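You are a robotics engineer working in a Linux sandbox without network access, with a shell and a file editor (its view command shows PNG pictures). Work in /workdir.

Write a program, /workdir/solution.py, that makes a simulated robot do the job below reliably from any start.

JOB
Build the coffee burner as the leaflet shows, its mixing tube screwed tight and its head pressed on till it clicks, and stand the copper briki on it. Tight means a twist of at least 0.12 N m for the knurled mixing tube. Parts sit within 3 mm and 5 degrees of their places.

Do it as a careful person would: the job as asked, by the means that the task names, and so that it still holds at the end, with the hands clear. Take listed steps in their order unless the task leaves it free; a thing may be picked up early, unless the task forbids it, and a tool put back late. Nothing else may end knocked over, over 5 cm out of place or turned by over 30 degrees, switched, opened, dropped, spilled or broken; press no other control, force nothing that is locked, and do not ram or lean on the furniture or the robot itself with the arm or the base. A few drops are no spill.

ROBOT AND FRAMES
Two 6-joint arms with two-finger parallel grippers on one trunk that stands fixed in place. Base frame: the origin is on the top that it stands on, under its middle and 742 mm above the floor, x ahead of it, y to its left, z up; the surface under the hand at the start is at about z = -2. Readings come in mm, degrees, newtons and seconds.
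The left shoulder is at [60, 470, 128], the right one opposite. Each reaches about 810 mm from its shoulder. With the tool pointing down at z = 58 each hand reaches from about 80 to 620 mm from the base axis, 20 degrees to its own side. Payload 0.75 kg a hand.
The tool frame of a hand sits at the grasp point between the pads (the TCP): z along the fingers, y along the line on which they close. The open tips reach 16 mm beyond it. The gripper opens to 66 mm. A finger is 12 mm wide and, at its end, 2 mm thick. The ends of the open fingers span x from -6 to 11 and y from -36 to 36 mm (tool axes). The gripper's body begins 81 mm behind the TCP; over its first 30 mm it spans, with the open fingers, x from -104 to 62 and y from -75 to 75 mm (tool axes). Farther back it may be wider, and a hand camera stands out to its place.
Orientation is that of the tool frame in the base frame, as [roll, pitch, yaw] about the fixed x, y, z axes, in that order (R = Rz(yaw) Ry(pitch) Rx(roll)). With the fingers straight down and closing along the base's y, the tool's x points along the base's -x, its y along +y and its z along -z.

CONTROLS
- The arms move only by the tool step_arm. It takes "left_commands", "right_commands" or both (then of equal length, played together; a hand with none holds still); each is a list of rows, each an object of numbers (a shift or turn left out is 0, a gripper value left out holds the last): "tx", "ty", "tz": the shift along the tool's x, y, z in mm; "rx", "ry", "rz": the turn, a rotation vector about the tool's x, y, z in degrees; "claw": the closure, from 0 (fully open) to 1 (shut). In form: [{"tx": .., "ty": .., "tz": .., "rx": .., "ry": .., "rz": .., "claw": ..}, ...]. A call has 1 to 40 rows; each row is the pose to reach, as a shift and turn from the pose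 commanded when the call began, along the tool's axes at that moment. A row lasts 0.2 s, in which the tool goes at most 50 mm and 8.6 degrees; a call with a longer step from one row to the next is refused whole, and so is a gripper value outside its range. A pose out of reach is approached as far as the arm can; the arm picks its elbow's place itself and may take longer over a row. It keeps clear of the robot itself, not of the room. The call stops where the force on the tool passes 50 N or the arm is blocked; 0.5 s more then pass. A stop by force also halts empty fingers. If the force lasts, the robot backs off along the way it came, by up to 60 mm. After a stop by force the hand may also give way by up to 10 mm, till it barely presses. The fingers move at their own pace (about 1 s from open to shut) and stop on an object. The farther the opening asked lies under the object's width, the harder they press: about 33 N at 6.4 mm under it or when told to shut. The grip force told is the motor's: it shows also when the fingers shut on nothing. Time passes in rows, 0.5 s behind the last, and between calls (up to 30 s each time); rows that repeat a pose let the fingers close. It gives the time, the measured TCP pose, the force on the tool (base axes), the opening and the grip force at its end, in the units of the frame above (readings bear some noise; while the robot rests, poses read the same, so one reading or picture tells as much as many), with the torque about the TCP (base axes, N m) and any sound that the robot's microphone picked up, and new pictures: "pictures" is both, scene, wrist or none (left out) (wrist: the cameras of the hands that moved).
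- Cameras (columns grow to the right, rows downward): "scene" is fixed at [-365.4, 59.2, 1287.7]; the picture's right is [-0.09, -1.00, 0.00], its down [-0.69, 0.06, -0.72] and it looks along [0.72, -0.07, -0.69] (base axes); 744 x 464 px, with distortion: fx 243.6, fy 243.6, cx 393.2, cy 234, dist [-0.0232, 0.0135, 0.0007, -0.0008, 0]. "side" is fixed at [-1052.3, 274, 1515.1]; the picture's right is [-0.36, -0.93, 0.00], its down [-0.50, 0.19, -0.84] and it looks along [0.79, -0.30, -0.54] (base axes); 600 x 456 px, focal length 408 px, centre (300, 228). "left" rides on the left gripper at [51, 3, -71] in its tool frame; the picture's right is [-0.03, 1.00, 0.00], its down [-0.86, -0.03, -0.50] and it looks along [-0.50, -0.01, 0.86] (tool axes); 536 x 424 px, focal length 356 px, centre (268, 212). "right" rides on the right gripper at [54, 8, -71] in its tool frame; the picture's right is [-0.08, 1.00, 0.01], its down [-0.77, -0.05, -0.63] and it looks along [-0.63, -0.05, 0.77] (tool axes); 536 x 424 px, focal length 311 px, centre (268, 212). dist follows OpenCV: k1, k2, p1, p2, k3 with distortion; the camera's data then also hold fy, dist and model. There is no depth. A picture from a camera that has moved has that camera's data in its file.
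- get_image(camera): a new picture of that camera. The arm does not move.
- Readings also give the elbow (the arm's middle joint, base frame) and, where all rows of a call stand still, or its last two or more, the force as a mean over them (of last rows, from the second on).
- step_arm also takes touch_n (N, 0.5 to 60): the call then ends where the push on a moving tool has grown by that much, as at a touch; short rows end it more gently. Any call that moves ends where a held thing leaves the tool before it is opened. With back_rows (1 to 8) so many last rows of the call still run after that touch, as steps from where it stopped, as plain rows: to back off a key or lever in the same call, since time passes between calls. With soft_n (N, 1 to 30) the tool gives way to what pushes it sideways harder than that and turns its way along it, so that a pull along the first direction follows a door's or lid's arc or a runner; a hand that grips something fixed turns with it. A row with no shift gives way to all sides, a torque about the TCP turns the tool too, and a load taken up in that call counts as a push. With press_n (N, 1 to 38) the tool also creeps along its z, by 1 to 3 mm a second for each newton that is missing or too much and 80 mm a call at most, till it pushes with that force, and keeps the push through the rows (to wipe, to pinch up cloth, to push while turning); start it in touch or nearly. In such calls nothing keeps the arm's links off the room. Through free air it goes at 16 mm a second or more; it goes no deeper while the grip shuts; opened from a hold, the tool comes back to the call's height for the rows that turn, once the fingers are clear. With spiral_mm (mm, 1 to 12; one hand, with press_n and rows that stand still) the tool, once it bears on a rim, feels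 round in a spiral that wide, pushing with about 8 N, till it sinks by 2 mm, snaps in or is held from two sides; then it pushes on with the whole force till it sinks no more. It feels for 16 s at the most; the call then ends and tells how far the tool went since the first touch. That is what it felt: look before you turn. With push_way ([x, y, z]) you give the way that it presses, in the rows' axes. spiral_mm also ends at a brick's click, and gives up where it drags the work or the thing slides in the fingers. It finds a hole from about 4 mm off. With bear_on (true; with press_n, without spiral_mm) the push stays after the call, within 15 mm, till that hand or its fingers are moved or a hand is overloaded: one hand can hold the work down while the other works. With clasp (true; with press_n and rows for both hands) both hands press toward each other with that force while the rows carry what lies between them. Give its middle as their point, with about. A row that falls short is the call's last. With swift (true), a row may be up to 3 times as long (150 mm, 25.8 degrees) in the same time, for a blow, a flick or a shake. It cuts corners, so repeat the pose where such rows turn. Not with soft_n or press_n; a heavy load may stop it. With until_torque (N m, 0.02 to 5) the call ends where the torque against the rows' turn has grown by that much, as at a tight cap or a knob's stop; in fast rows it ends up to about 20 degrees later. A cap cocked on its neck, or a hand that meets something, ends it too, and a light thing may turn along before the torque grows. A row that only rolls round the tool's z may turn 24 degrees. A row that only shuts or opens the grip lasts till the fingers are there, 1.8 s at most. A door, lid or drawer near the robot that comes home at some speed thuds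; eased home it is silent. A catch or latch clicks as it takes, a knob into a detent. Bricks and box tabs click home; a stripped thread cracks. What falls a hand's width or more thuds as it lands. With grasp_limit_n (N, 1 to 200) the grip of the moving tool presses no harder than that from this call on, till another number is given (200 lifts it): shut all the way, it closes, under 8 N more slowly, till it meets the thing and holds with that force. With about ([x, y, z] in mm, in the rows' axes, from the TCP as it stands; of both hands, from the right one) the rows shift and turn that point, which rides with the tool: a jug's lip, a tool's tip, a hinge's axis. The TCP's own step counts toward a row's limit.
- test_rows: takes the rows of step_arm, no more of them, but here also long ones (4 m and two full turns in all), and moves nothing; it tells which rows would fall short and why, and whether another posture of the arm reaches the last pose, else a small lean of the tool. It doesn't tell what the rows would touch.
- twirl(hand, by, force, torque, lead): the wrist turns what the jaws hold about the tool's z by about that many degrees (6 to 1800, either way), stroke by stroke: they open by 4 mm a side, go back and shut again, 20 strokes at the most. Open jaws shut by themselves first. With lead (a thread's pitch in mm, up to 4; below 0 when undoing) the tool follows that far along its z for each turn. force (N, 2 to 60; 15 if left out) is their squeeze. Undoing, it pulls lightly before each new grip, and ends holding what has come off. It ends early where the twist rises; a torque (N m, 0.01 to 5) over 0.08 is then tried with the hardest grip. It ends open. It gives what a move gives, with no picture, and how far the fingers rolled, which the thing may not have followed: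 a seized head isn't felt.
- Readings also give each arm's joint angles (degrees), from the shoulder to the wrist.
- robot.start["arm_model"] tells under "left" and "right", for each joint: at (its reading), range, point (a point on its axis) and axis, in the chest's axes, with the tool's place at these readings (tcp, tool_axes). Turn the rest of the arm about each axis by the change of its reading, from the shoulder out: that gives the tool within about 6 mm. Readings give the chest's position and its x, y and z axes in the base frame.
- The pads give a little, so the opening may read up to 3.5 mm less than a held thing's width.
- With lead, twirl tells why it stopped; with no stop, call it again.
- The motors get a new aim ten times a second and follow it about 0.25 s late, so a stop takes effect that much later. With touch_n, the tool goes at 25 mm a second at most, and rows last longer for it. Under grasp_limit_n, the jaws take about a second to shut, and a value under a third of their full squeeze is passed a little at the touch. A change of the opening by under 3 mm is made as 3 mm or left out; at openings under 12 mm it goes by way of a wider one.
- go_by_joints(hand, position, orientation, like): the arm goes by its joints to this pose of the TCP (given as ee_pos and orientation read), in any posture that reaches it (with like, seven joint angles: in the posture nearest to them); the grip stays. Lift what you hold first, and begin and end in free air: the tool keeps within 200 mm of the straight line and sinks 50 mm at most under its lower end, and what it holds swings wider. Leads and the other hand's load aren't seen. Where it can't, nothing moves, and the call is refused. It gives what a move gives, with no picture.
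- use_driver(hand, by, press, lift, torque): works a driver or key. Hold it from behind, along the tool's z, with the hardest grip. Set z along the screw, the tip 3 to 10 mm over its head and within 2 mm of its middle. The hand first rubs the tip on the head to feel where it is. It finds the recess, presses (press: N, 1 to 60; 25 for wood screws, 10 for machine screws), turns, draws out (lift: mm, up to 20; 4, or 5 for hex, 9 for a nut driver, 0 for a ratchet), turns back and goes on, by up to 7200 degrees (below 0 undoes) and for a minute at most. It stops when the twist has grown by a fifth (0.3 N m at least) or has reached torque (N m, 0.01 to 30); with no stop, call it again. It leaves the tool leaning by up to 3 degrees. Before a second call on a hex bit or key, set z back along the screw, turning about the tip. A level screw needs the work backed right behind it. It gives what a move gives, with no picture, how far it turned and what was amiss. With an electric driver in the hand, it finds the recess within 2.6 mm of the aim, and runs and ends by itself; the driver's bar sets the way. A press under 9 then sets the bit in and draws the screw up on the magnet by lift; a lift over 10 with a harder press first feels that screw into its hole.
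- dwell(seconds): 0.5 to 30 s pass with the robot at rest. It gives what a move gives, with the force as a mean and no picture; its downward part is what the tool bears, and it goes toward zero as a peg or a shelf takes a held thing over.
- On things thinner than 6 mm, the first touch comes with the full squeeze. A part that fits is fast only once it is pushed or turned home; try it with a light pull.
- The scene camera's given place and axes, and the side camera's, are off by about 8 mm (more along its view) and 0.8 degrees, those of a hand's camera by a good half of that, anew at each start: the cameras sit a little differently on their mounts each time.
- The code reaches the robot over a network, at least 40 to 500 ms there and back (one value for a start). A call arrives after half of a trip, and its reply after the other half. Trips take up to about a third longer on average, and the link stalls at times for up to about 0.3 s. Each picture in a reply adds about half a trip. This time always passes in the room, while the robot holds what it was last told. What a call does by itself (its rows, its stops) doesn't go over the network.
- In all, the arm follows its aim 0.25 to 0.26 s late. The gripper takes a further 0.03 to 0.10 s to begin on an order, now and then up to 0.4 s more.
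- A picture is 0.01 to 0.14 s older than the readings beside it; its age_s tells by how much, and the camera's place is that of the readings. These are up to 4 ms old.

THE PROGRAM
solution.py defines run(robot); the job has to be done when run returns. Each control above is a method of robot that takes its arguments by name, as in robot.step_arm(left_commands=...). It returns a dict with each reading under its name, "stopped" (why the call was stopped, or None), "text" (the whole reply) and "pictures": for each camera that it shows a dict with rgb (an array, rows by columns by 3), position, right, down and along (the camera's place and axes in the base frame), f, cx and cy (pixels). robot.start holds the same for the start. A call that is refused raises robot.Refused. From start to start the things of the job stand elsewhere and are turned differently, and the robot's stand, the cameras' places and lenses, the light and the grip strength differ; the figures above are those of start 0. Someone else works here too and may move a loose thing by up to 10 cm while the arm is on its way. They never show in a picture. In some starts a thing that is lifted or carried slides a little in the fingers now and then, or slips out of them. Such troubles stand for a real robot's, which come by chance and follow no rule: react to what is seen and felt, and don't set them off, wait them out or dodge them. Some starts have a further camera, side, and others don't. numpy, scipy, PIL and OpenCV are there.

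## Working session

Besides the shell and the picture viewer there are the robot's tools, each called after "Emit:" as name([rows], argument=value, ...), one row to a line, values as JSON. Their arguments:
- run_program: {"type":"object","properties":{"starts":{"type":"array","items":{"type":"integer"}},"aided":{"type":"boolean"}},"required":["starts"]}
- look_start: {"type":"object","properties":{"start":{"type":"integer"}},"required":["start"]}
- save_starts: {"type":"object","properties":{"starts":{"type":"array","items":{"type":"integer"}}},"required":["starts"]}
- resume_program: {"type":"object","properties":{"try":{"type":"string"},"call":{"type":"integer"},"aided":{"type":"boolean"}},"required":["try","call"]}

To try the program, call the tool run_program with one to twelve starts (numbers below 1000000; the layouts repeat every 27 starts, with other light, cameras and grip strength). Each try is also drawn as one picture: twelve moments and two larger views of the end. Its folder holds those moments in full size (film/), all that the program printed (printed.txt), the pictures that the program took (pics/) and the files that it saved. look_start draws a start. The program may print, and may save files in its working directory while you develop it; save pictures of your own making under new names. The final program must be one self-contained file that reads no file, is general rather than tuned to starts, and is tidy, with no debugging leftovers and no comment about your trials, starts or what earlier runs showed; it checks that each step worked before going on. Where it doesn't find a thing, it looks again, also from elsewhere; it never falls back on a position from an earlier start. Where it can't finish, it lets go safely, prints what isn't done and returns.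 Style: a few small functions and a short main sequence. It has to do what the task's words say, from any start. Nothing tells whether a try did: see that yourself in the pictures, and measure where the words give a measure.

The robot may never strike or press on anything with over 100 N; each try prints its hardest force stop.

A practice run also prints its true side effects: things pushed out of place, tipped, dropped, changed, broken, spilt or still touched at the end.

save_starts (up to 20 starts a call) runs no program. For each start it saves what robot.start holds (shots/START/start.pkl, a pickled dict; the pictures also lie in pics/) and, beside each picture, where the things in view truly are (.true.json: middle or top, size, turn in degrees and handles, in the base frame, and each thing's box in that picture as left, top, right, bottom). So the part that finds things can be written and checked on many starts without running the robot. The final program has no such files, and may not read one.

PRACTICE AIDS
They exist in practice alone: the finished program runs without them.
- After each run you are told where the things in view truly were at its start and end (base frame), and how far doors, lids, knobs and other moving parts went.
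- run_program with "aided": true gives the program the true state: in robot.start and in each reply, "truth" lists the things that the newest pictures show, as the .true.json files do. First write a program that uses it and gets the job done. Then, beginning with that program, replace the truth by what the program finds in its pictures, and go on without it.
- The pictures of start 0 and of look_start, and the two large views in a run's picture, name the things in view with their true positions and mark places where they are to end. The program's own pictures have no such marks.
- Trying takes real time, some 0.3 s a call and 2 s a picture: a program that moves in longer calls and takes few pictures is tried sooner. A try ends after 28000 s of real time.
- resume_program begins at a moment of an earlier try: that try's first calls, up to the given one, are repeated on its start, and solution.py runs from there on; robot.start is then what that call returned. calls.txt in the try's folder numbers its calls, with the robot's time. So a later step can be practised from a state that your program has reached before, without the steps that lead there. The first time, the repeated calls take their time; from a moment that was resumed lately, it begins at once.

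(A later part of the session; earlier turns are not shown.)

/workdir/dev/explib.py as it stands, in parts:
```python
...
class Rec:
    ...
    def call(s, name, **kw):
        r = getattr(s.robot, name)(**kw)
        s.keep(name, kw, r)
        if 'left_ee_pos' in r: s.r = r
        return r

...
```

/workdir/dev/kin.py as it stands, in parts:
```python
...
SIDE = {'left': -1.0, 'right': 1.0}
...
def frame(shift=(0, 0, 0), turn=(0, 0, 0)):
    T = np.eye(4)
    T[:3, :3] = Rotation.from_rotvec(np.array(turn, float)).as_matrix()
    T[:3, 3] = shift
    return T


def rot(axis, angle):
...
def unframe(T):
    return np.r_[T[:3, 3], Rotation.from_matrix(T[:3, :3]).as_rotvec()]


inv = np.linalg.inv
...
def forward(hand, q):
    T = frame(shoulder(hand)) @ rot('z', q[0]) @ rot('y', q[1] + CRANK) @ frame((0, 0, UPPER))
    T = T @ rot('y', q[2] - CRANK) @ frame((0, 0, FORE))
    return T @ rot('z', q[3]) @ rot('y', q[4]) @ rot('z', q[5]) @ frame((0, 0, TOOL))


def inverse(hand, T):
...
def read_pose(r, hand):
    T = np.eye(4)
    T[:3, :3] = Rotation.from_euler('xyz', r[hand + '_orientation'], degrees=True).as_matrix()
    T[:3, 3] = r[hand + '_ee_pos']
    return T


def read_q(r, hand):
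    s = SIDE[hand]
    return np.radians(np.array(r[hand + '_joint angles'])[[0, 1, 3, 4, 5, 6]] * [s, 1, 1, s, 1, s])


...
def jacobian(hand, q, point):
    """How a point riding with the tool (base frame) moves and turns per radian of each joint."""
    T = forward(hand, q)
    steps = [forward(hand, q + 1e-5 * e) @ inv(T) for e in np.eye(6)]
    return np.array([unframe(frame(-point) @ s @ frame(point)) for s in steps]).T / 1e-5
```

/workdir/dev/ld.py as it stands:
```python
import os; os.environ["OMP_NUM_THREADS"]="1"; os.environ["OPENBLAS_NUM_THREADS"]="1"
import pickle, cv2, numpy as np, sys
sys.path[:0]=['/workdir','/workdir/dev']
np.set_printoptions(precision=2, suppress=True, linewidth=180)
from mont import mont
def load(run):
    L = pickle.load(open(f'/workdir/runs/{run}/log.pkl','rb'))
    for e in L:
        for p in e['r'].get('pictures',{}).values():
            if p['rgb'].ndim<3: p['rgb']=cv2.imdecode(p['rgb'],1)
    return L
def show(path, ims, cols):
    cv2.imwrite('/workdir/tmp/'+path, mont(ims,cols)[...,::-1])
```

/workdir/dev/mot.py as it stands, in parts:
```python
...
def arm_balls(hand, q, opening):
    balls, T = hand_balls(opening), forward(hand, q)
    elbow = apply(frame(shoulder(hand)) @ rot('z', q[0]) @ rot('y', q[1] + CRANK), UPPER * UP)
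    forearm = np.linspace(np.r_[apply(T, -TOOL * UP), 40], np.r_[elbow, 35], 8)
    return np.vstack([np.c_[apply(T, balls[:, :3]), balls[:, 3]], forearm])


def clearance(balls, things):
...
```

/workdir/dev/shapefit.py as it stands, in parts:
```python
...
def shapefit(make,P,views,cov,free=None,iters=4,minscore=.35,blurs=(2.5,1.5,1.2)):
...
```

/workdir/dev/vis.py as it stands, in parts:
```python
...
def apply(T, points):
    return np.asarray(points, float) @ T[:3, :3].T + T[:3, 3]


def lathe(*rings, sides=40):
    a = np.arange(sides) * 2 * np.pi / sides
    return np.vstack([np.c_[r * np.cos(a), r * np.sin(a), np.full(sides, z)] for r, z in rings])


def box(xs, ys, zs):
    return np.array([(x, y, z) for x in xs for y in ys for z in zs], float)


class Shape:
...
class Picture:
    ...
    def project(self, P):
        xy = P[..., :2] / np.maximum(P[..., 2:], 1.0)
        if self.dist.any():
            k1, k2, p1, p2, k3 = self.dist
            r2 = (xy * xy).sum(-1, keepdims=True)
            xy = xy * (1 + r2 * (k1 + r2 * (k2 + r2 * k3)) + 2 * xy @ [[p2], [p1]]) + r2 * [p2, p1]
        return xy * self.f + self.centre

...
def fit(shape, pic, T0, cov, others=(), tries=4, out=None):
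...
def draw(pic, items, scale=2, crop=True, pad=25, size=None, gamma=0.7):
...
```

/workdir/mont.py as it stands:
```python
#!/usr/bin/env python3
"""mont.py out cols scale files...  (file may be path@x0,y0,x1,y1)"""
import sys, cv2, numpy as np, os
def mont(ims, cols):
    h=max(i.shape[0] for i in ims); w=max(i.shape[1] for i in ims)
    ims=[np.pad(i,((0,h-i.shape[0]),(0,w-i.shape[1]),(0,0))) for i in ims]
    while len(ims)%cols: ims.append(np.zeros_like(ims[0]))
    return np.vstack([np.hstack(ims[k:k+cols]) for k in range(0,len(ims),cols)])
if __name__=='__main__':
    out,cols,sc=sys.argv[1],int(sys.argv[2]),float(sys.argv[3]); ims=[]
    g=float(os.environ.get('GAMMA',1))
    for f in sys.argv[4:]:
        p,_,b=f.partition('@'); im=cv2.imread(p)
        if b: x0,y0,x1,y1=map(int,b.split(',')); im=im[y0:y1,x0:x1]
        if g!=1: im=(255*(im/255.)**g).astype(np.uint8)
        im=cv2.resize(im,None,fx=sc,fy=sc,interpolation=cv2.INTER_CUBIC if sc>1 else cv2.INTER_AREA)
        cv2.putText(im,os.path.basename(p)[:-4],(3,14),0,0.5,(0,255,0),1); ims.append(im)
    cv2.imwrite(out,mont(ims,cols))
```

Emit:
run_program(starts=[40,41,42,43], aided=true)

```text
start 40: the program ran to its end; ended at 526 s after 408 calls; force stops 0; side effects: none; picture: runs/006_start40/film.png
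truly, at the start (base frame, mm): burner body middle [222.0, 117.0, 52.0], turned 30.0 degrees; flame cap middle [126.0, 338.0, 1.0], turned 34.0 degrees; pot rest middle [351.0, -308.0, 34.0], turned -45.0 degrees; pot rest middle [377.0, -282.0, 34.0], turned -46.0 degrees; pot rest middle [403.0, -257.0, 34.0], turned -45.0 degrees; pot rest middle [429.0, -231.0, 34.0], turned -45.0 degrees; copper briki middle [158.0, -159.0, 39.0], turned 167.0 degrees; knurled mixing tube middle [186.0, -33.0, 6.0], turned -62.0 degrees; burner head middle [73.0, 58.0, 3.0], turned 20.0 degrees; leaflet middle [447.0, 84.0, 136.0], turned -76.0 degrees; pot rest rack middle [400.0, -280.0, 6.0], turned -45.0 degrees; ouzo glass middle [605.0, -505.0, 45.0], turned -35.0 degrees
truly, at the end (base frame, mm): burner body middle [222.0, 117.0, 52.0], turned 30.0 degrees; flame cap middle [126.0, 338.0, 1.0], turned 34.0 degrees; pot rest middle [351.0, -308.0, 34.0], turned -45.0 degrees; pot rest middle [377.0, -282.0, 34.0], turned -46.0 degrees; pot rest middle [403.0, -257.0, 34.0], turned -45.0 degrees; pot rest middle [429.0, -231.0, 34.0], turned -45.0 degrees; copper briki middle [158.0, -159.0, 39.0], turned 167.0 degrees; knurled mixing tube middle [186.0, -33.0, 6.0], turned -62.0 degrees; burner head middle [73.0, 58.0, 3.0], turned 20.0 degrees; cappuccino cup middle [376.0, 620.0, 29.0], turned -140.0 degrees; pot rest rack middle [400.0, -280.0, 6.0], turned -45.0 degrees
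STOP 30 None ["left hand out of reach, approached as far as the arm can: row 15 (row 15: the arm would meet the robot's body; short by 7.0 mm and 1.0 degrees)"]
left [-66.   6.  90.   1.  86. -91.] [(24, 0.2, 0.3, -6.5), (24, -0.2, -0.4, -4.5), (24, 0.1, -0.7, -7.7), (4, 0.3, -1.0, -6.7), (13, 0.7, -1.9, -6.5), (2, -0.2, 0.2, -8.1), (24, 0.7, -0.5, -8.0), (24, 0.1, 0.0, -5.0)]
right [74. 33. 57. -1. 62. 91.] [(20, -0.6, 0.3, -5.3), (24, 1.2, 0.2, -4.5), (24, 0.8, -0.0, -16.1), (24, 0.1, -0.9, -13.5), (24, 0.3, 0.4, -11.1), (24, -0.5, 0.4, -5.0), (24, 0.2, 0.3, -14.7), (24, 0.5, 3.0, -4.8)]

start 41: the program ran to its end; ended at 451 s after 336 calls; force stops 0; side effects: none; picture: runs/006_start41/film.png
truly, at the start (base frame, mm): burner body middle [290.0, -8.0, 49.0], turned -73.0 degrees; flame cap middle [261.0, 146.0, -2.0], turned 153.0 degrees; pot rest middle [51.0, -240.0, 32.0], turned -38.0 degrees; pot rest middle [73.0, -211.0, 32.0], turned -38.0 degrees; pot rest middle [96.0, -182.0, 32.0], turned -38.0 degrees; pot rest middle [118.0, -153.0, 32.0], turned -38.0 degrees; copper briki middle [242.0, -218.0, 36.0], turned 81.0 degrees; knurled mixing tube middle [27.0, 231.0, 3.0], turned 73.0 degrees; burner head middle [136.0, 53.0, -1.0], turned 14.0 degrees; cappuccino cup middle [568.0, 471.0, 26.0], turned -141.0 degrees; ouzo glass middle [604.0, -477.0, 44.0], turned -21.0 degrees; pot rest rack middle [96.0, -205.0, 3.0], turned -38.0 degrees
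truly, at the end (base frame, mm): burner body middle [290.0, -8.0, 49.0], turned -73.0 degrees; flame cap middle [261.0, 146.0, -2.0], turned 153.0 degrees; pot rest middle [51.0, -240.0, 32.0], turned -38.0 degrees; pot rest middle [73.0, -211.0, 32.0], turned -38.0 degrees; pot rest middle [96.0, -182.0, 32.0], turned -38.0 degrees; pot rest middle [118.0, -153.0, 32.0], turned -38.0 degrees; copper briki middle [242.0, -218.0, 36.0], turned 81.0 degrees; knurled mixing tube middle [27.0, 231.0, 3.0], turned 73.0 degrees; burner head middle [136.0, 53.0, -1.0], turned 14.0 degrees; pot rest rack middle [96.0, -205.0, 3.0], turned -38.0 degrees
left [-65.  17.  81.   0.  52. -91.] [(24, -0.0, -0.8, -14.3), (22, -0.2, -0.4, -6.7), (24, 0.8, -2.0, -8.7), (24, -0.5, 0.8, -9.2), (14, -0.1, 0.6, -12.5), (3, -0.7, -0.2, -11.0), (24, 1.1, -1.3, -9.0), (5, 0.5, -1.5, -13.9)]
right [64. 12. 89. -2. 51. 92.] [(15, 0.7, 1.3, -9.1), (24, 0.6, 1.8, -7.8), (3, -0.0, 0.3, -10.8), (24, -0.6, 0.6, -6.1), (9, 0.1, 0.2, -10.2), (3, -0.3, 2.0, -5.5), (24, -0.0, 0.1, -5.4), (9, 0.5, 1.9, -8.1)]

start 42: the program ran to its end; ended at 375 s after 292 calls; force stops 0; side effects: none; picture: runs/006_start42/film.png
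truly, at the start (base frame, mm): burner body middle [178.0, -80.0, 51.0], turned 45.0 degrees; flame cap middle [-27.0, 216.0, 3.0], turned 117.0 degrees; pot rest middle [148.0, -231.0, 35.0], turned -117.0 degrees; pot rest middle [179.0, -247.0, 35.0], turned -117.0 degrees; pot rest middle [210.0, -263.0, 35.0], turned -117.0 degrees; pot rest middle [241.0, -279.0, 35.0], turned -117.0 degrees; copper briki middle [212.0, -432.0, 39.0], turned -129.0 degrees; knurled mixing tube middle [199.0, 86.0, 7.0], turned 162.0 degrees; burner head middle [14.0, 129.0, 4.0], turned -177.0 degrees; pot rest rack middle [188.0, -267.0, 7.0], turned -117.0 degrees; ouzo glass middle [433.0, -594.0, 51.0], turned -13.0 degrees; cappuccino cup middle [548.0, 396.0, 31.0], turned -92.0 degrees; leaflet middle [442.0, -189.0, 128.0], turned -100.0 degrees; wine jug middle [597.0, 683.0, 54.0], turned -47.0 degrees
truly, at the end (base frame, mm): burner body middle [192.0, -138.0, 51.0], turned 43.0 degrees; flame cap middle [-27.0, 216.0, 3.0], turned 117.0 degrees; pot rest middle [148.0, -231.0, 35.0], turned -117.0 degrees; pot rest middle [179.0, -247.0, 35.0], turned -117.0 degrees; pot rest middle [210.0, -263.0, 35.0], turned -117.0 degrees; pot rest middle [241.0, -279.0, 35.0], turned -117.0 degrees; copper briki middle [212.0, -432.0, 39.0], turned -129.0 degrees; knurled mixing tube middle [199.0, 86.0, 7.0], turned 162.0 degrees; burner head middle [14.0, 129.0, 4.0], turned -177.0 degrees; pot rest rack middle [188.0, -267.0, 7.0], turned -117.0 degrees; ouzo glass middle [433.0, -594.0, 51.0], turned -13.0 degrees; leaflet middle [442.0, -189.0, 128.0], turned -100.0 degrees; cappuccino cup middle [548.0, 396.0, 31.0], turned -92.0 degrees
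left [-78.  22.  75.   1.  54. -90.] [(3, 0.8, -2.8, -11.5), (4, 0.1, 1.2, -9.3), (24, -0.2, 0.2, -10.0), (24, -0.2, 0.4, -10.8), (24, -0.6, -0.5, -3.0), (13, 0.7, -1.6, -10.6), (14, -0.3, 0.3, -9.9), (11, -0.5, -0.5, -9.6)]
STOP 181 None ["right hand out of reach, approached as far as the arm can: row 7 (row 7: the arm would meet the robot's body; short by 4.0 mm and 5.0 degrees)"]
right [74. 10. 86. -0. 83. 91.] [(2, 1.4, 0.3, -5.2), (24, 0.9, 1.0, -8.7), (24, 0.4, 0.4, -6.2), (3, 0.2, 1.3, -9.4), (24, 0.2, 1.1, -8.7), (4, 0.8, 0.6, -5.3), (3, -0.1, 0.7, -7.5), (11, 0.7, 1.1, -7.8)]

start 43: the program ran to its end; ended at 494 s after 378 calls; force stops 0; side effects: none; picture: runs/006_start43/film.png
truly, at the start (base frame, mm): burner body middle [297.0, 37.0, 53.0], turned -48.0 degrees; flame cap middle [143.0, -2.0, -1.0], turned 93.0 degrees; pot rest middle [379.0, -212.0, 34.0], turned 101.0 degrees; pot rest middle [340.0, -220.0, 34.0], turned 101.0 degrees; pot rest middle [302.0, -228.0, 34.0], turned 101.0 degrees; pot rest middle [264.0, -235.0, 34.0], turned 101.0 degrees; copper briki middle [259.0, -80.0, 39.0], turned 0.0 degrees; knurled mixing tube middle [85.0, 306.0, 4.0], turned -1.0 degrees; burner head middle [159.0, 73.0, 0.0], turned -96.0 degrees; leaflet middle [515.0, 56.0, 123.0], turned -94.0 degrees; pot rest rack middle [318.0, -208.0, 3.0], turned 101.0 degrees
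truly, at the end (base frame, mm): burner body middle [301.0, 33.0, 53.0], turned -49.0 degrees; flame cap middle [143.0, -2.0, -1.0], turned 93.0 degrees; pot rest middle [379.0, -212.0, 34.0], turned 101.0 degrees; pot rest middle [340.0, -220.0, 34.0], turned 101.0 degrees; pot rest middle [302.0, -228.0, 34.0], turned 101.0 degrees; pot rest middle [264.0, -235.0, 34.0], turned 101.0 degrees; copper briki middle [259.0, -80.0, 39.0], turned 0.0 degrees; knurled mixing tube middle [85.0, 306.0, 4.0], turned -1.0 degrees; burner head middle [183.0, 61.0, 0.0], turned -50.0 degrees; pot rest rack middle [318.0, -208.0, 3.0], turned 101.0 degrees
STOP 30 None ["left hand out of reach, approached as far as the arm can: row 13 (row 13: the arm would meet the robot's body; short by 4.0 mm and 1.0 degrees)"]
STOP 32 None ["left hand out of reach, approached as far as the arm can: row 11 (row 11: the arm would meet the robot's body; short by 5.0 mm and 10.0 degrees)"]
left [-62.  29.  57.  -0.  94. -90.] [(24, 0.5, -1.0, -8.7), (9, 0.0, -0.4, -8.2), (6, 0.6, -0.4, -7.6), (24, 1.0, -0.9, -10.9), (24, 0.4, -0.7, -3.5), (22, -0.3, 0.1, -8.1), (24, -1.9, 3.9, -7.4), (13, -1.8, 2.3, -7.3)]
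STOP 196 None ['left hand out of reach, approached as far as the arm can: row 17 (row 17: joint 5 at its end (1 is at the shoulder); short by 16.0 mm and 2.0 degrees)']
right [65. 22. 74. -1. 56. 90.] [(24, 0.4, 1.2, -6.1), (24, -0.4, 1.1, -6.9), (5, -1.1, 1.3, -12.0), (9, -0.5, 1.0, -12.6), (24, 0.6, -0.7, -7.3), (24, 0.4, -0.5, -8.7), (24, 0.2, 1.1, -10.0), (15, 0.8, -0.0, -9.7)]
```

```bash
cd /workdir; cat > tmp/k5.py <<'EOF'
import sys,time; sys.path.insert(0,'/workdir/dev')
from ld import *; from mot import *
L=load('006_start40'); h='right'
S=[(L[i-1],e) for i,e in enumerate(L) if e['tag']=='settle' and h+'_commands' in e['kw']][20:46]
q0=np.degrees(inverse(h,read_pose(S[10][1]['r'],h)))
for p,e in S:
    c=np.degrees(inverse(h,e['cmd'][h]))-q0; q=np.degrees(inverse(h,read_pose(e['r'],h)))-q0; qq=np.degrees(read_q(e['r'],h))-q0
    print(' | '.join('%5.2f %5.2f %5.2f'%(c[j],q[j],qq[j]) for j in range(5)), e['r'][h+'_ee_pos'])
mast=[(Shape([lathe((56, -10), (56, 50)), lathe((48, 50), (48, 100)), lathe((30, 100), (30, 650))], step=50), np.eye(4))]
for run,i,h in (('006_start40',29,'left'),('006_start42',180,'right'),('006_start43',29,'left')):
    L=load(run); e=L[i]; T0=L[i-1]['cmd'][h]; out=[]
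    for row in e['kw'][h+'_commands']:
        q=inverse(h,T0@frame([row[k] for k in('tx','ty','tz')],np.radians([row[k] for k in('rx','ry','rz')]))); b=arm_balls(h,q,66)
        g=[clearance(x[None],mast) for x in b]; out.append((round(min(g)),int(np.argmin(g))))
    print(run,e['tag'],out,np.degrees(q))
EOF
python3 tmp/k5.py
```

```text
 0.06  0.01 -0.07 | -1.60  0.52  0.49 | -0.94 -0.30 -0.21 |  0.26  0.64  0.72 |  0.34  0.28  0.19 [229.8, 110.2, 186.7]
 0.09  0.02 -0.07 | -1.99  0.10  0.09 | -1.04 -0.25 -0.21 | -0.33 -0.27 -0.18 |  0.14  0.38  0.39 [232.2, 108.6, 190.7]
 0.10 -0.01 -0.07 | -1.47  0.10  0.09 | -0.99 -0.27 -0.21 |  0.04  0.38  0.42 |  0.24  0.28  0.29 [230.6, 109.4, 190.9]
 0.07  0.00 -0.07 | -1.47  0.11  0.09 | -1.01 -0.32 -0.21 | -0.28  0.04  0.12 |  0.14  0.41  0.29 [231.4, 108.9, 190.9]
 0.09  0.00 -0.07 | -1.46  0.18  0.09 | -1.06 -0.52 -0.31 | -0.15 -0.34 -0.28 |  0.27  0.28  0.19 [232.8, 109.6, 191.9]
 0.09 -0.02 -0.07 | -1.39  0.06  0.09 | -1.26 -0.28 -0.31 |  0.24  0.07  0.12 |  0.66  0.25  0.29 [231.6, 109.2, 191.5]
 0.07 -0.02 -0.07 | -1.51  0.12  0.09 | -1.02 -0.26 -0.21 |  0.05  0.01  0.12 |  0.46  0.24  0.19 [231.8, 109.2, 190.7]
 0.06 -0.01 -0.07 | -1.45  0.12  0.09 | -1.00 -0.26 -0.21 |  0.31  0.11  0.22 |  0.45  0.65  0.59 [231.1, 108.1, 190.1]
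 0.07 -0.02 -0.07 | -1.45  0.07  0.09 | -1.00 -0.14 -0.21 |  0.11  0.04  0.12 |  0.14  0.28  0.29 [231.6, 108.7, 190.3]
 0.06 -0.02 -0.07 | -1.49  0.08  0.09 | -0.88 -0.15 -0.21 |  0.33  0.13  0.22 |  0.28  0.28  0.29 [231.3, 108.8, 190.3]
 0.06  0.00 -0.07 | -1.49  0.00  0.09 | -0.89  0.00 -0.21 |  0.14  0.00  0.12 |  0.28  0.00  0.09 [231.6, 109.1, 190.6]
 0.08 -0.00 -0.07 | -1.57  0.05  0.09 | -0.74 -0.12 -0.11 |  0.00 -0.09 -0.08 |  0.08  0.17  0.09 [231.9, 108.9, 190.6]
 0.08 -0.03 -0.07 | -1.52  0.03  0.09 | -0.86 -0.10 -0.11 |  0.29  0.39  0.42 |  0.25  0.08  0.09 [230.8, 109.4, 190.8]
 0.05  0.00 -0.07 | -1.54  0.15  0.09 | -0.84 -0.27 -0.11 | -0.03 -0.02  0.02 |  0.16  0.13  0.09 [231.8, 109.6, 190.6]
 0.08  0.01 -0.07 | -1.41  0.05  0.09 | -1.01 -0.01 -0.11 |  0.27  0.28  0.32 |  0.63  0.46  0.49 [230.3, 108.1, 189.3]
 0.10 -0.02 -0.07 | -1.51  0.03  0.09 | -0.75 -0.01 -0.11 | -0.16 -0.09 -0.08 | -0.03  0.48  0.49 [231.7, 107.6, 189.5]
 0.07 -0.03 -0.07 | -1.54  0.10  0.09 | -0.75 -0.16 -0.11 |  0.33  0.16  0.22 | -0.43 -0.04 -0.11 [231.6, 109.8, 190.7]
 0.05 -0.03 -0.07 | -1.47  0.08  0.09 | -0.90 -0.09 -0.11 |  0.16  0.36  0.32 |  0.12  0.21  0.19 [230.8, 109.0, 190.0]
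 0.05 -0.01 -0.07 | -1.49  0.09  0.09 | -0.83 -0.10 -0.11 | -0.03  0.35  0.42 | -0.08  0.22  0.19 [230.6, 109.1, 190.0]
 0.07 -0.01 -0.07 | -1.48  0.14  0.09 | -0.85 -0.24 -0.11 | -0.28  0.08  0.12 | -0.07  0.12 -0.01 [231.6, 109.6, 190.6]
 0.07 -0.01 -0.07 | -1.43  0.11  0.09 | -0.98 -0.20 -0.11 | -0.09  0.08  0.12 |  0.23  0.10 -0.01 [231.6, 109.5, 190.6]
 0.07 -0.01 -0.07 | -1.46  0.11  0.09 | -0.94 -0.20 -0.11 | -0.09  0.08  0.12 |  0.41  0.10 -0.01 [231.6, 109.5, 190.6]
 0.07  0.00 -0.07 | -1.46  0.09  0.09 | -0.94 -0.13 -0.11 | -0.09 -0.00  0.12 |  0.58  0.96  0.89 [231.0, 106.7, 189.0]
 0.08 -0.03 -0.07 | -1.48  0.08  0.09 | -0.87 -0.14 -0.11 | -0.18 -0.20 -0.18 | -0.17  0.17  0.19 [232.5, 108.8, 190.4]
 0.05  0.01 -0.07 | -1.49  0.03  0.09 | -0.88 -0.03 -0.11 |  0.19  0.32  0.42 | -0.01  0.00  0.09 [230.6, 109.5, 190.4]
 0.07 -0.00 -0.07 |  0.34  0.83  0.89 | -0.89 -0.06 -0.11 |  1.42  1.17  1.32 | -2.11 -1.78 -1.81 [229.8, 116.3, 185.2]
006_start40 flame cap [(50, 0), (50, 0), (50, 0), (50, 0), (50, 0), (50, 0), (50, 0), (50, 0), (50, 0), (50, 0), (50, 0), (50, 0), (50, 0), (50, 0), (50, 0), (50, 0)] [-64.65 -29.95 153.99  -0.26  55.72  46.78]
006_start42 copper briki [(50, 0), (50, 0), (50, 0), (50, 0), (50, 0), (50, 0), (50, 0), (50, 0), (50, 0)] [ -88.38  -52.05  148.67   24.36  102.44 -143.61]
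006_start43 knurled mixing tube [(50, 0), (50, 0), (50, 0), (50, 0), (50, 0), (50, 0), (50, 0), (50, 0), (50, 0), (50, 0), (50, 0), (50, 0), (50, 0), (50, 0), (50, 0)] [-49.89 -61.62 169.38 -24.57  52.73 -10.93]
```

```bash
cd /workdir; cat > dev/moved.py <<'EOF'
import sys,time; sys.path.insert(0,'/workdir/dev')
from ld import *
for run in sys.argv[1:]:
    L=load(run); last={}
    for i,e in enumerate(L):
        for t in e['r'].get('truth',[]):
            if t['name']=='pot rest': continue
            if t['name'] in last and np.abs(np.subtract(t['centre'],last[t['name']]['centre'])).max()>1.5:
                print(run,i,e['tag'],e['r'].get('time'),t['name'],last[t['name']]['centre'],t['centre'],t['yaw'],'L',L[i-1]['r'].get('left_ee_pos'),e['r'].get('left_ee_pos'),'R',e['r'].get('right_ee_pos'))
            last[t['name']]=t
EOF
python3 dev/moved.py 006_start42 006_start43
cat > dev/shapes.py <<'EOF'
from vis import *
QUARTERS = [rot('z', k * np.pi / 2) for k in range(4)]
def body_shape():
    slot = np.array([(42, -3, 112), (58, -3, 112), (58, 3, 112), (42, 3, 112)])
    return Shape([lathe((62.7, 88.6), (62.7, 93.4), sides=72), *[apply(q, box((39.6, 60.4), (-5.45, 5.45), (91.4, 112))) for q in QUARTERS],
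       lathe((60, 0), (60, 4), sides=48), lathe((45, 3), (45, 88.6), sides=48), lathe((4.75, 91.4), (4.75, 101.3), sides=16)],
       holes=[lathe((60.9, 93.4), sides=72)] + [apply(q, slot) for q in QUARTERS], bright=range(5), step=3)
def fingers(w=66):
    f = np.vstack([box((-0.6, 9.2), (0.05, 1.6), (15.5,)), box((-20.2, 19.9), (5.46, 25.6), (-38.3,))])
    return Shape([(f + [0, w / 2, 0]) * [1, s, 1] for s in (1, -1)], step=1.0)
EOF
cat >> dev/kin.py <<'EOF'


def fused_q(r, hand):
    q, T = read_q(r, hand), read_pose(r, hand)
    weight = 1 / np.array([0.2, 0.2, 0.2, 1e-3, 1e-3, 1e-3])
    F = forward(hand, q)
    miss = np.r_[T[:3, 3] - F[:3, 3], unframe(T @ inv(F))[3:]] * weight
    J = jacobian(hand, q, T[:3, 3]) * weight[:, None]
    return q + np.linalg.solve(J.T @ J + np.eye(6) / 5e-4 ** 2, J.T @ miss)
EOF
cat > dev/cal.py <<'EOF'
from shapefit import *; from shapes import *
from scipy.optimize import least_squares
BODY=body_shape(); FING=fingers()
def truthW(t,s=1):
    return frame((*t['centre'][:2],t['foot_top_z'][0]))@rot('z',np.radians(t['yaw']))@np.diag([s,s,s,1])
def calib(L):
    "calibrated pictures of a log, using the true body place"
    P=[]
    for i,e in enumerate(L[1:]):
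        for h,p in e['r'].get('pictures',{}).items():
            if h in SIDE and h+'_ee_pos' in e['r']:
                pic=Picture(p); pic.h=h; pic.tag=e['tag']; pic.q=fused_q(e['r'],h); pic.he=inv(read_pose(e['r'],h))@pic.pose; pic.truth=e['r']['truth']; P.append(pic)
    t=[t for t in L[0]['r']['truth'] if t['name']=='burner body'][0]
    sz={t['name']:t['size'] for p in P for t in p.truth}
    s=(sz['burner body'][0]+sz['burner body'][2]+sz['pot rest rack'][1])/376
    for h in SIDE:
        PP=[p for p in P if p.h==h]
        T=max([fit(FING,p,inv(p.he),np.diag([5,4,5,.006,.006,.006])**2) for p in PP[:3]],key=lambda r:r[2])[0]; HE=inv(T)
        m=np.ones_like(PP[0].free)
        for pc in FING.pieces: cv2.fillConvexPoly(m,cv2.convexHull(PP[0].project(apply(T,np.vstack([pc,2*pc[4:]*.75-pc[:4]*.5]))).astype(np.int32)),0)
        m=cv2.erode(m,np.ones((9,9)))
        V=[]
        for p in PP:
            p.free=m
            if p.tag=='burner body':
                W=truthW([t for t in p.truth if t['name']=='burner body'][0],s)
                T,info,sc,n=fit(BODY,p,inv(forward(h,p.q)@HE)@W,np.diag([15,15,12,.04,.04,.04])**2)
                if sc>.55: V.append((p.q,T,W))
        sd=np.r_[[.03]*6,[.003]*3]
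        cam=lambda x,q:forward(h,q+x[:6])@frame((0,0,0),x[6:9])@HE
        f=lambda x:np.r_[np.concatenate([unframe(inv(T)@inv(cam(x,q))@W)/[.5,.5,.5,.002,.002,.002] for q,T,W in V]),x/sd]
        r=least_squares(f,np.zeros(9),x_scale=sd,loss='soft_l1')
        print(h,len(V),'rms %.2f'%r.fun[:-9].std(),r.x*57.3)
        for p in PP: p.raw=p.pose; p.pose=cam(r.x,p.q)
    return P,s
EOF
cat > tmp/k6.py <<'EOF'
import sys,time; sys.path.insert(0,'/workdir/dev')
from cal import *
def tube(p): return Shape([lathe((p['r'],-20),(p['r'],p['zs']),sides=32),lathe((p['rn'],p['zs']),(p['rn'],p['zt']-1.5),(p['rt'],p['zt']),sides=32)],shade=0,step=1.5)
def head(p): return Shape([lathe((p['rb'],0),(p['r'],p['h']),sides=48)],holes=[lathe((p['ri'],p['h']),sides=40),lathe((p['rh'],p['zh']),sides=24)],bright=[0],step=2)
def cap(p): return Shape([lathe((p['r'],p['z0']),(p['r'],p['z1']),(p['r2'],p['h']),sides=64)],step=2)
def rest(p): return Shape([box((p['x0'],p['x1']),(-p['t'],p['t']),(16,p['h'])),np.vstack([box((p['x0'],),(-p['t'],p['t']),(p['za'],p['h'])),box((p['xt'],),(-p['t'],p['t']),(p['zb'],p['h']))])],step=1.5)
def briki(p):
    H=frame((p['hx'],0,p['hz']))@rot('y',np.radians(90-p['ha']))
    return Shape([lathe((p['r0'],0),(p['r1'],p['z1']),(p['r2'],p['z2'])),lathe((p['r2'],p['z2']),(p['r3'],p['z3'])),apply(H,lathe((p['hr'],0),(p['hr'],p['hl']),sides=12))],holes=[lathe((p['r4'],p['z3']))],bright=[1],shade=0,step=2.5)
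M={'knurled mixing tube':(tube,dict(r=11,zs=11,rn=7,rt=6,zt=20)),'burner head':(head,dict(rb=21,r=21,h=15,ri=15.5,rh=7,zh=9)),'flame cap':(cap,dict(r=22,z0=6,z1=11,r2=21,h=12.5)),
'pot rest':(rest,dict(x0=7.5,x1=21.5,t=2,h=68,za=58,zb=63,xt=-21.5)),'copper briki':(briki,dict(r0=28,r1=29,z1=5,r2=23,z2=50,r3=26,z3=62,r4=23.5,hx=22,hz=52,ha=20,hr=4,hl=90))}
V={k:[] for k in M}
for run in ('006_start40','006_start41','006_start42','006_start43'):
    P,s=calib(load(run))
    for p in P:
        for t in p.truth:
            n=t['name']
            if n in M and p.tag.startswith(n):
                W=truthW(t,s)
                if 'tube' in n: W=frame(t['centre'])@rot('z',np.radians(t['yaw']))@rot('y',np.pi/2)@np.diag([s,s,s,1])
                if 'briki' in n: W=W@frame((-40,0,0))
                V[n].append(dict(pic=p,T0=inv(p.pose)@W))
ims=[]
for n,(mk,P) in M.items():
    if n=='burner head': Shape.hides0=Shape.hides; Shape.hides=lambda s,e,p,g=0:np.zeros(len(p),bool)
    P=shapefit(mk,P,V[n][::3 if n=='pot rest' else 1],np.diag([1,1,1,.006,.006,.01])**2,iters=7,minscore=.15)
    S=mk(P); ims+=[draw(v['pic'],[(S,v['T'])],scale=3,size=330,pad=10) for v in V[n][::len(V[n])//4][:4]]
    if n=='burner head': Shape.hides=Shape.hides0
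show('a.png',ims,5)
EOF
time python3 tmp/k6.py | awk '/^(left|right|sd)/{if(/^sd/)print last; print} {last=$0}'
```

```text
006_start42 25 burner body 47.7 burner body [178.0, -80.0, 51.0] [192.0, -138.0, 51.0] 43.0 L [146.8, -67.8, 169.7] [232.1, -32.1, 151.6] R [230.0, -467.2, 316.1]
006_start43 34 burner head 79.0 burner head [159.0, 73.0, 0.0] [183.0, 58.0, 0.0] -47.0 L [172.4, 111.8, 30.8] [167.6, 79.6, 27.6] R [231.9, -470.3, 320.1]
006_start43 35 burner head 83.8 burner head [183.0, 58.0, 0.0] [183.0, 61.0, 0.0] -50.0 L [167.6, 79.6, 27.6] [259.6, 58.5, 202.7] R [231.9, -470.3, 320.1]
006_start43 36 burner head 85.6 burner body [297.0, 37.0, 53.0] [301.0, 33.0, 53.0] -49.0 L [259.6, 58.5, 202.7] [334.8, 25.1, 117.2] R [231.8, -470.3, 320.1]
left 5 rms 1.34 [-1.09  0.9  -0.55  3.67  0.14 -2.62  0.12  0.01 -0.01]
right 3 rms 0.39 [ 0.68  0.08 -0.49 -1.17 -0.51  2.64 -0.13  0.22  0.01]
left 4 rms 1.86 [-2.05  2.08 -2.6   6.94  2.4  -0.17  0.33  0.09 -0.  ]
right 5 rms 1.33 [-0.22 -0.35  0.58  1.73 -0.99  1.12  0.14  0.04  0.01]
left 4 rms 1.17 [-0.65 -0.44  0.29 -0.88 -2.6  -1.63  0.2  -0.16 -0.01]
right 5 rms 0.97 [-1.28 -0.43  0.13  4.55 -0.17  1.51 -0.17  0.07  0.01]
left 5 rms 0.91 [ 1.03  0.28 -0.24 -2.18  1.05 -1.94  0.17 -0.18 -0.01]
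right 5 rms 1.80 [ 2.08  0.01  0.6  -3.5  -2.94  0.6   0.1   0.01  0.01]
0.616 {'r': 10.99, 'zs': 11.2, 'rn': 6.95, 'rt': 5.27, 'zt': 19.89}
sd {'r': 0.03, 'zs': 0.07, 'rn': 0.04, 'rt': 0.19, 'zt': 0.07}
0.497 {'rb': 21.83, 'r': 21.26, 'h': 15.12, 'ri': 16.48, 'rh': 7.23, 'zh': 9.14}
sd {'rb': 0.1, 'r': 0.06, 'h': 0.11, 'ri': 0.05, 'rh': 0.04, 'zh': 0.1}
0.701 {'r': 21.69, 'z0': 7.93, 'z1': 13.06, 'r2': 21.12, 'h': 12.53}
sd {'r': 0.1, 'z0': 0.56, 'z1': 0.52, 'r2': 1.0, 'h': 1.0}
0.532 {'x0': 7.83, 'x1': 21.5, 't': 1.93, 'h': 68.91, 'za': 58.35, 'zb': 63.39, 'xt': -20.94}
sd {'x0': 0.26, 'x1': 0.26, 't': 0.03, 'h': 0.16, 'za': 0.2, 'zb': 0.2, 'xt': 0.28}Traceback (most recent call last):
  File "/workdir/tmp/k6.py", line 27, in <module>
    S=mk(P); ims+=[draw(v['pic'],[(S,v['T'])],scale=3,size=330,pad=10) for v in V[n][::len(V[n])//4][:4]]
                                     ~^^^^^
KeyError: 'T'

real	0m20.486s
user	0m19.552s
sys	0m1.120s
```

View /workdir/tmp/a.png

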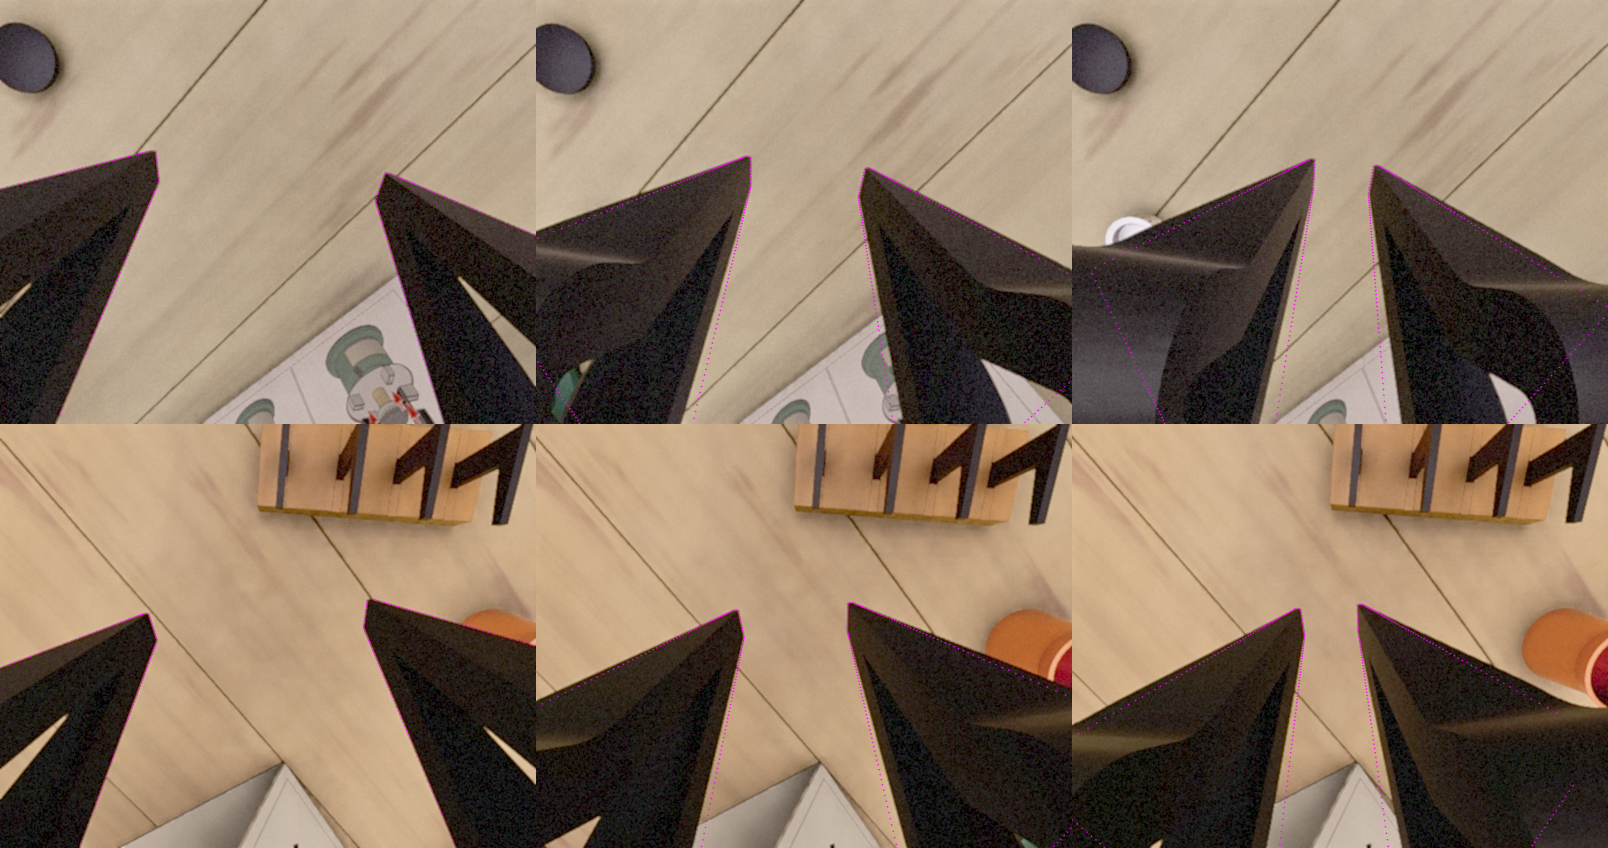

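```bash
cd /workdir && ls -la . dev tmp runs && wc -l dev/*.py
```

```text
.:
total 64
drwxr-xr-x  8 agent agent  4096 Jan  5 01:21 .
drwxr-xr-x 22 root  root   4096 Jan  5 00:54 ..
drwxr-xr-x  2 agent agent  4096 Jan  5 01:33 dev
-rwxr-xr-x  1 agent agent   992 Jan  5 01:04 mont.py
drwxr-xr-x  2 agent agent  4096 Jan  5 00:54 pics
drwxr-xr-x 11 agent agent  4096 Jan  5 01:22 runs
drwxr-xr-x 42 agent agent  4096 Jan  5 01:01 shots
-rw-r--r--  1 agent agent 21706 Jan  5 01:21 solution.py
drwxr-xr-x  3 agent agent  4096 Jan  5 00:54 start0
drwxr-xr-x  2 agent agent  4096 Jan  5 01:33 tmp

dev:
total 68
drwxr-xr-x 2 agent agent 4096 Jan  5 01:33 .
drwxr-xr-x 8 agent agent 4096 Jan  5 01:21 ..
-rw-r--r-- 1 agent agent 1978 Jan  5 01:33 cal.py
-rwxr-xr-x 1 agent agent   97 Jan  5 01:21 cat.sh
-rw-r--r-- 1 agent agent 2699 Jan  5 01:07 e2.py
-rw-r--r-- 1 agent agent 4198 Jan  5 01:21 e3.py
-rw-r--r-- 1 agent agent 2155 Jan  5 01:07 explib.py
-rw-r--r-- 1 agent agent 2988 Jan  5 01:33 kin.py
-rw-r--r-- 1 agent agent  565 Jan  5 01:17 ld.py
-rw-r--r-- 1 agent agent 3555 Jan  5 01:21 mot.py
-rw-r--r-- 1 agent agent  578 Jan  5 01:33 moved.py
-rw-r--r-- 1 agent agent 1920 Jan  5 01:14 shapefit.py
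-rw-r--r-- 1 agent agent  749 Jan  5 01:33 shapes.py
-rw-r--r-- 1 agent agent 9205 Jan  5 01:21 vis.py

runs:
total 44
drwxr-xr-x 11 agent agent 4096 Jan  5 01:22 .
drwxr-xr-x  8 agent agent 4096 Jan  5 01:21 ..
drwxr-xr-x  3 agent agent 4096 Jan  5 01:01 003_start1
drwxr-xr-x  4 agent agent 4096 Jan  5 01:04 004_start1
drwxr-xr-x  4 agent agent 4096 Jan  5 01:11 005_start11
drwxr-xr-x  4 agent agent 4096 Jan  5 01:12 005_start17
drwxr-xr-x  4 agent agent 4096 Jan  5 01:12 005_start4
drwxr-xr-x  4 agent agent 4096 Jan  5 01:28 006_start40
drwxr-xr-x  4 agent agent 4096 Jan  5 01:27 006_start41
drwxr-xr-x  4 agent agent 4096 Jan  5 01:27 006_start42
drwxr-xr-x  4 agent agent 4096 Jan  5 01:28 006_start43

tmp:
total 11580
drwxr-xr-x 2 agent agent    4096 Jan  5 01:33 .
drwxr-xr-x 8 agent agent    4096 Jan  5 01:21 ..
-rw-r--r-- 1 agent agent 2165783 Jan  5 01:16 a.png
-rw-r--r-- 1 agent agent 2737080 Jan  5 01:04 b.png
-rw-r--r-- 1 agent agent    2295 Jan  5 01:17 k.py
-rw-r--r-- 1 agent agent    1771 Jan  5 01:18 k2.py
-rw-r--r-- 1 agent agent    1824 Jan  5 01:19 k3.py
-rw-r--r-- 1 agent agent     984 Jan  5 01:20 k4.py
-rw-r--r-- 1 agent agent    1093 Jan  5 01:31 k5.py
-rw-r--r-- 1 agent agent    2287 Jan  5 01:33 k6.py
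-rw-r--r-- 1 agent agent 2837240 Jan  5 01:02 m0.png
-rw-r--r-- 1 agent agent 3016195 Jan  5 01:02 m1.png
-rw-r--r-- 1 agent agent 1059808 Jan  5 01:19 views.pkl
   35 dev/cal.py
   62 dev/e2.py
   75 dev/e3.py
   50 dev/explib.py
   89 dev/kin.py
   13 dev/ld.py
   85 dev/mot.py
   10 dev/moved.py
   35 dev/shapefit.py
   10 dev/shapes.py
  193 dev/vis.py
  657 total
```

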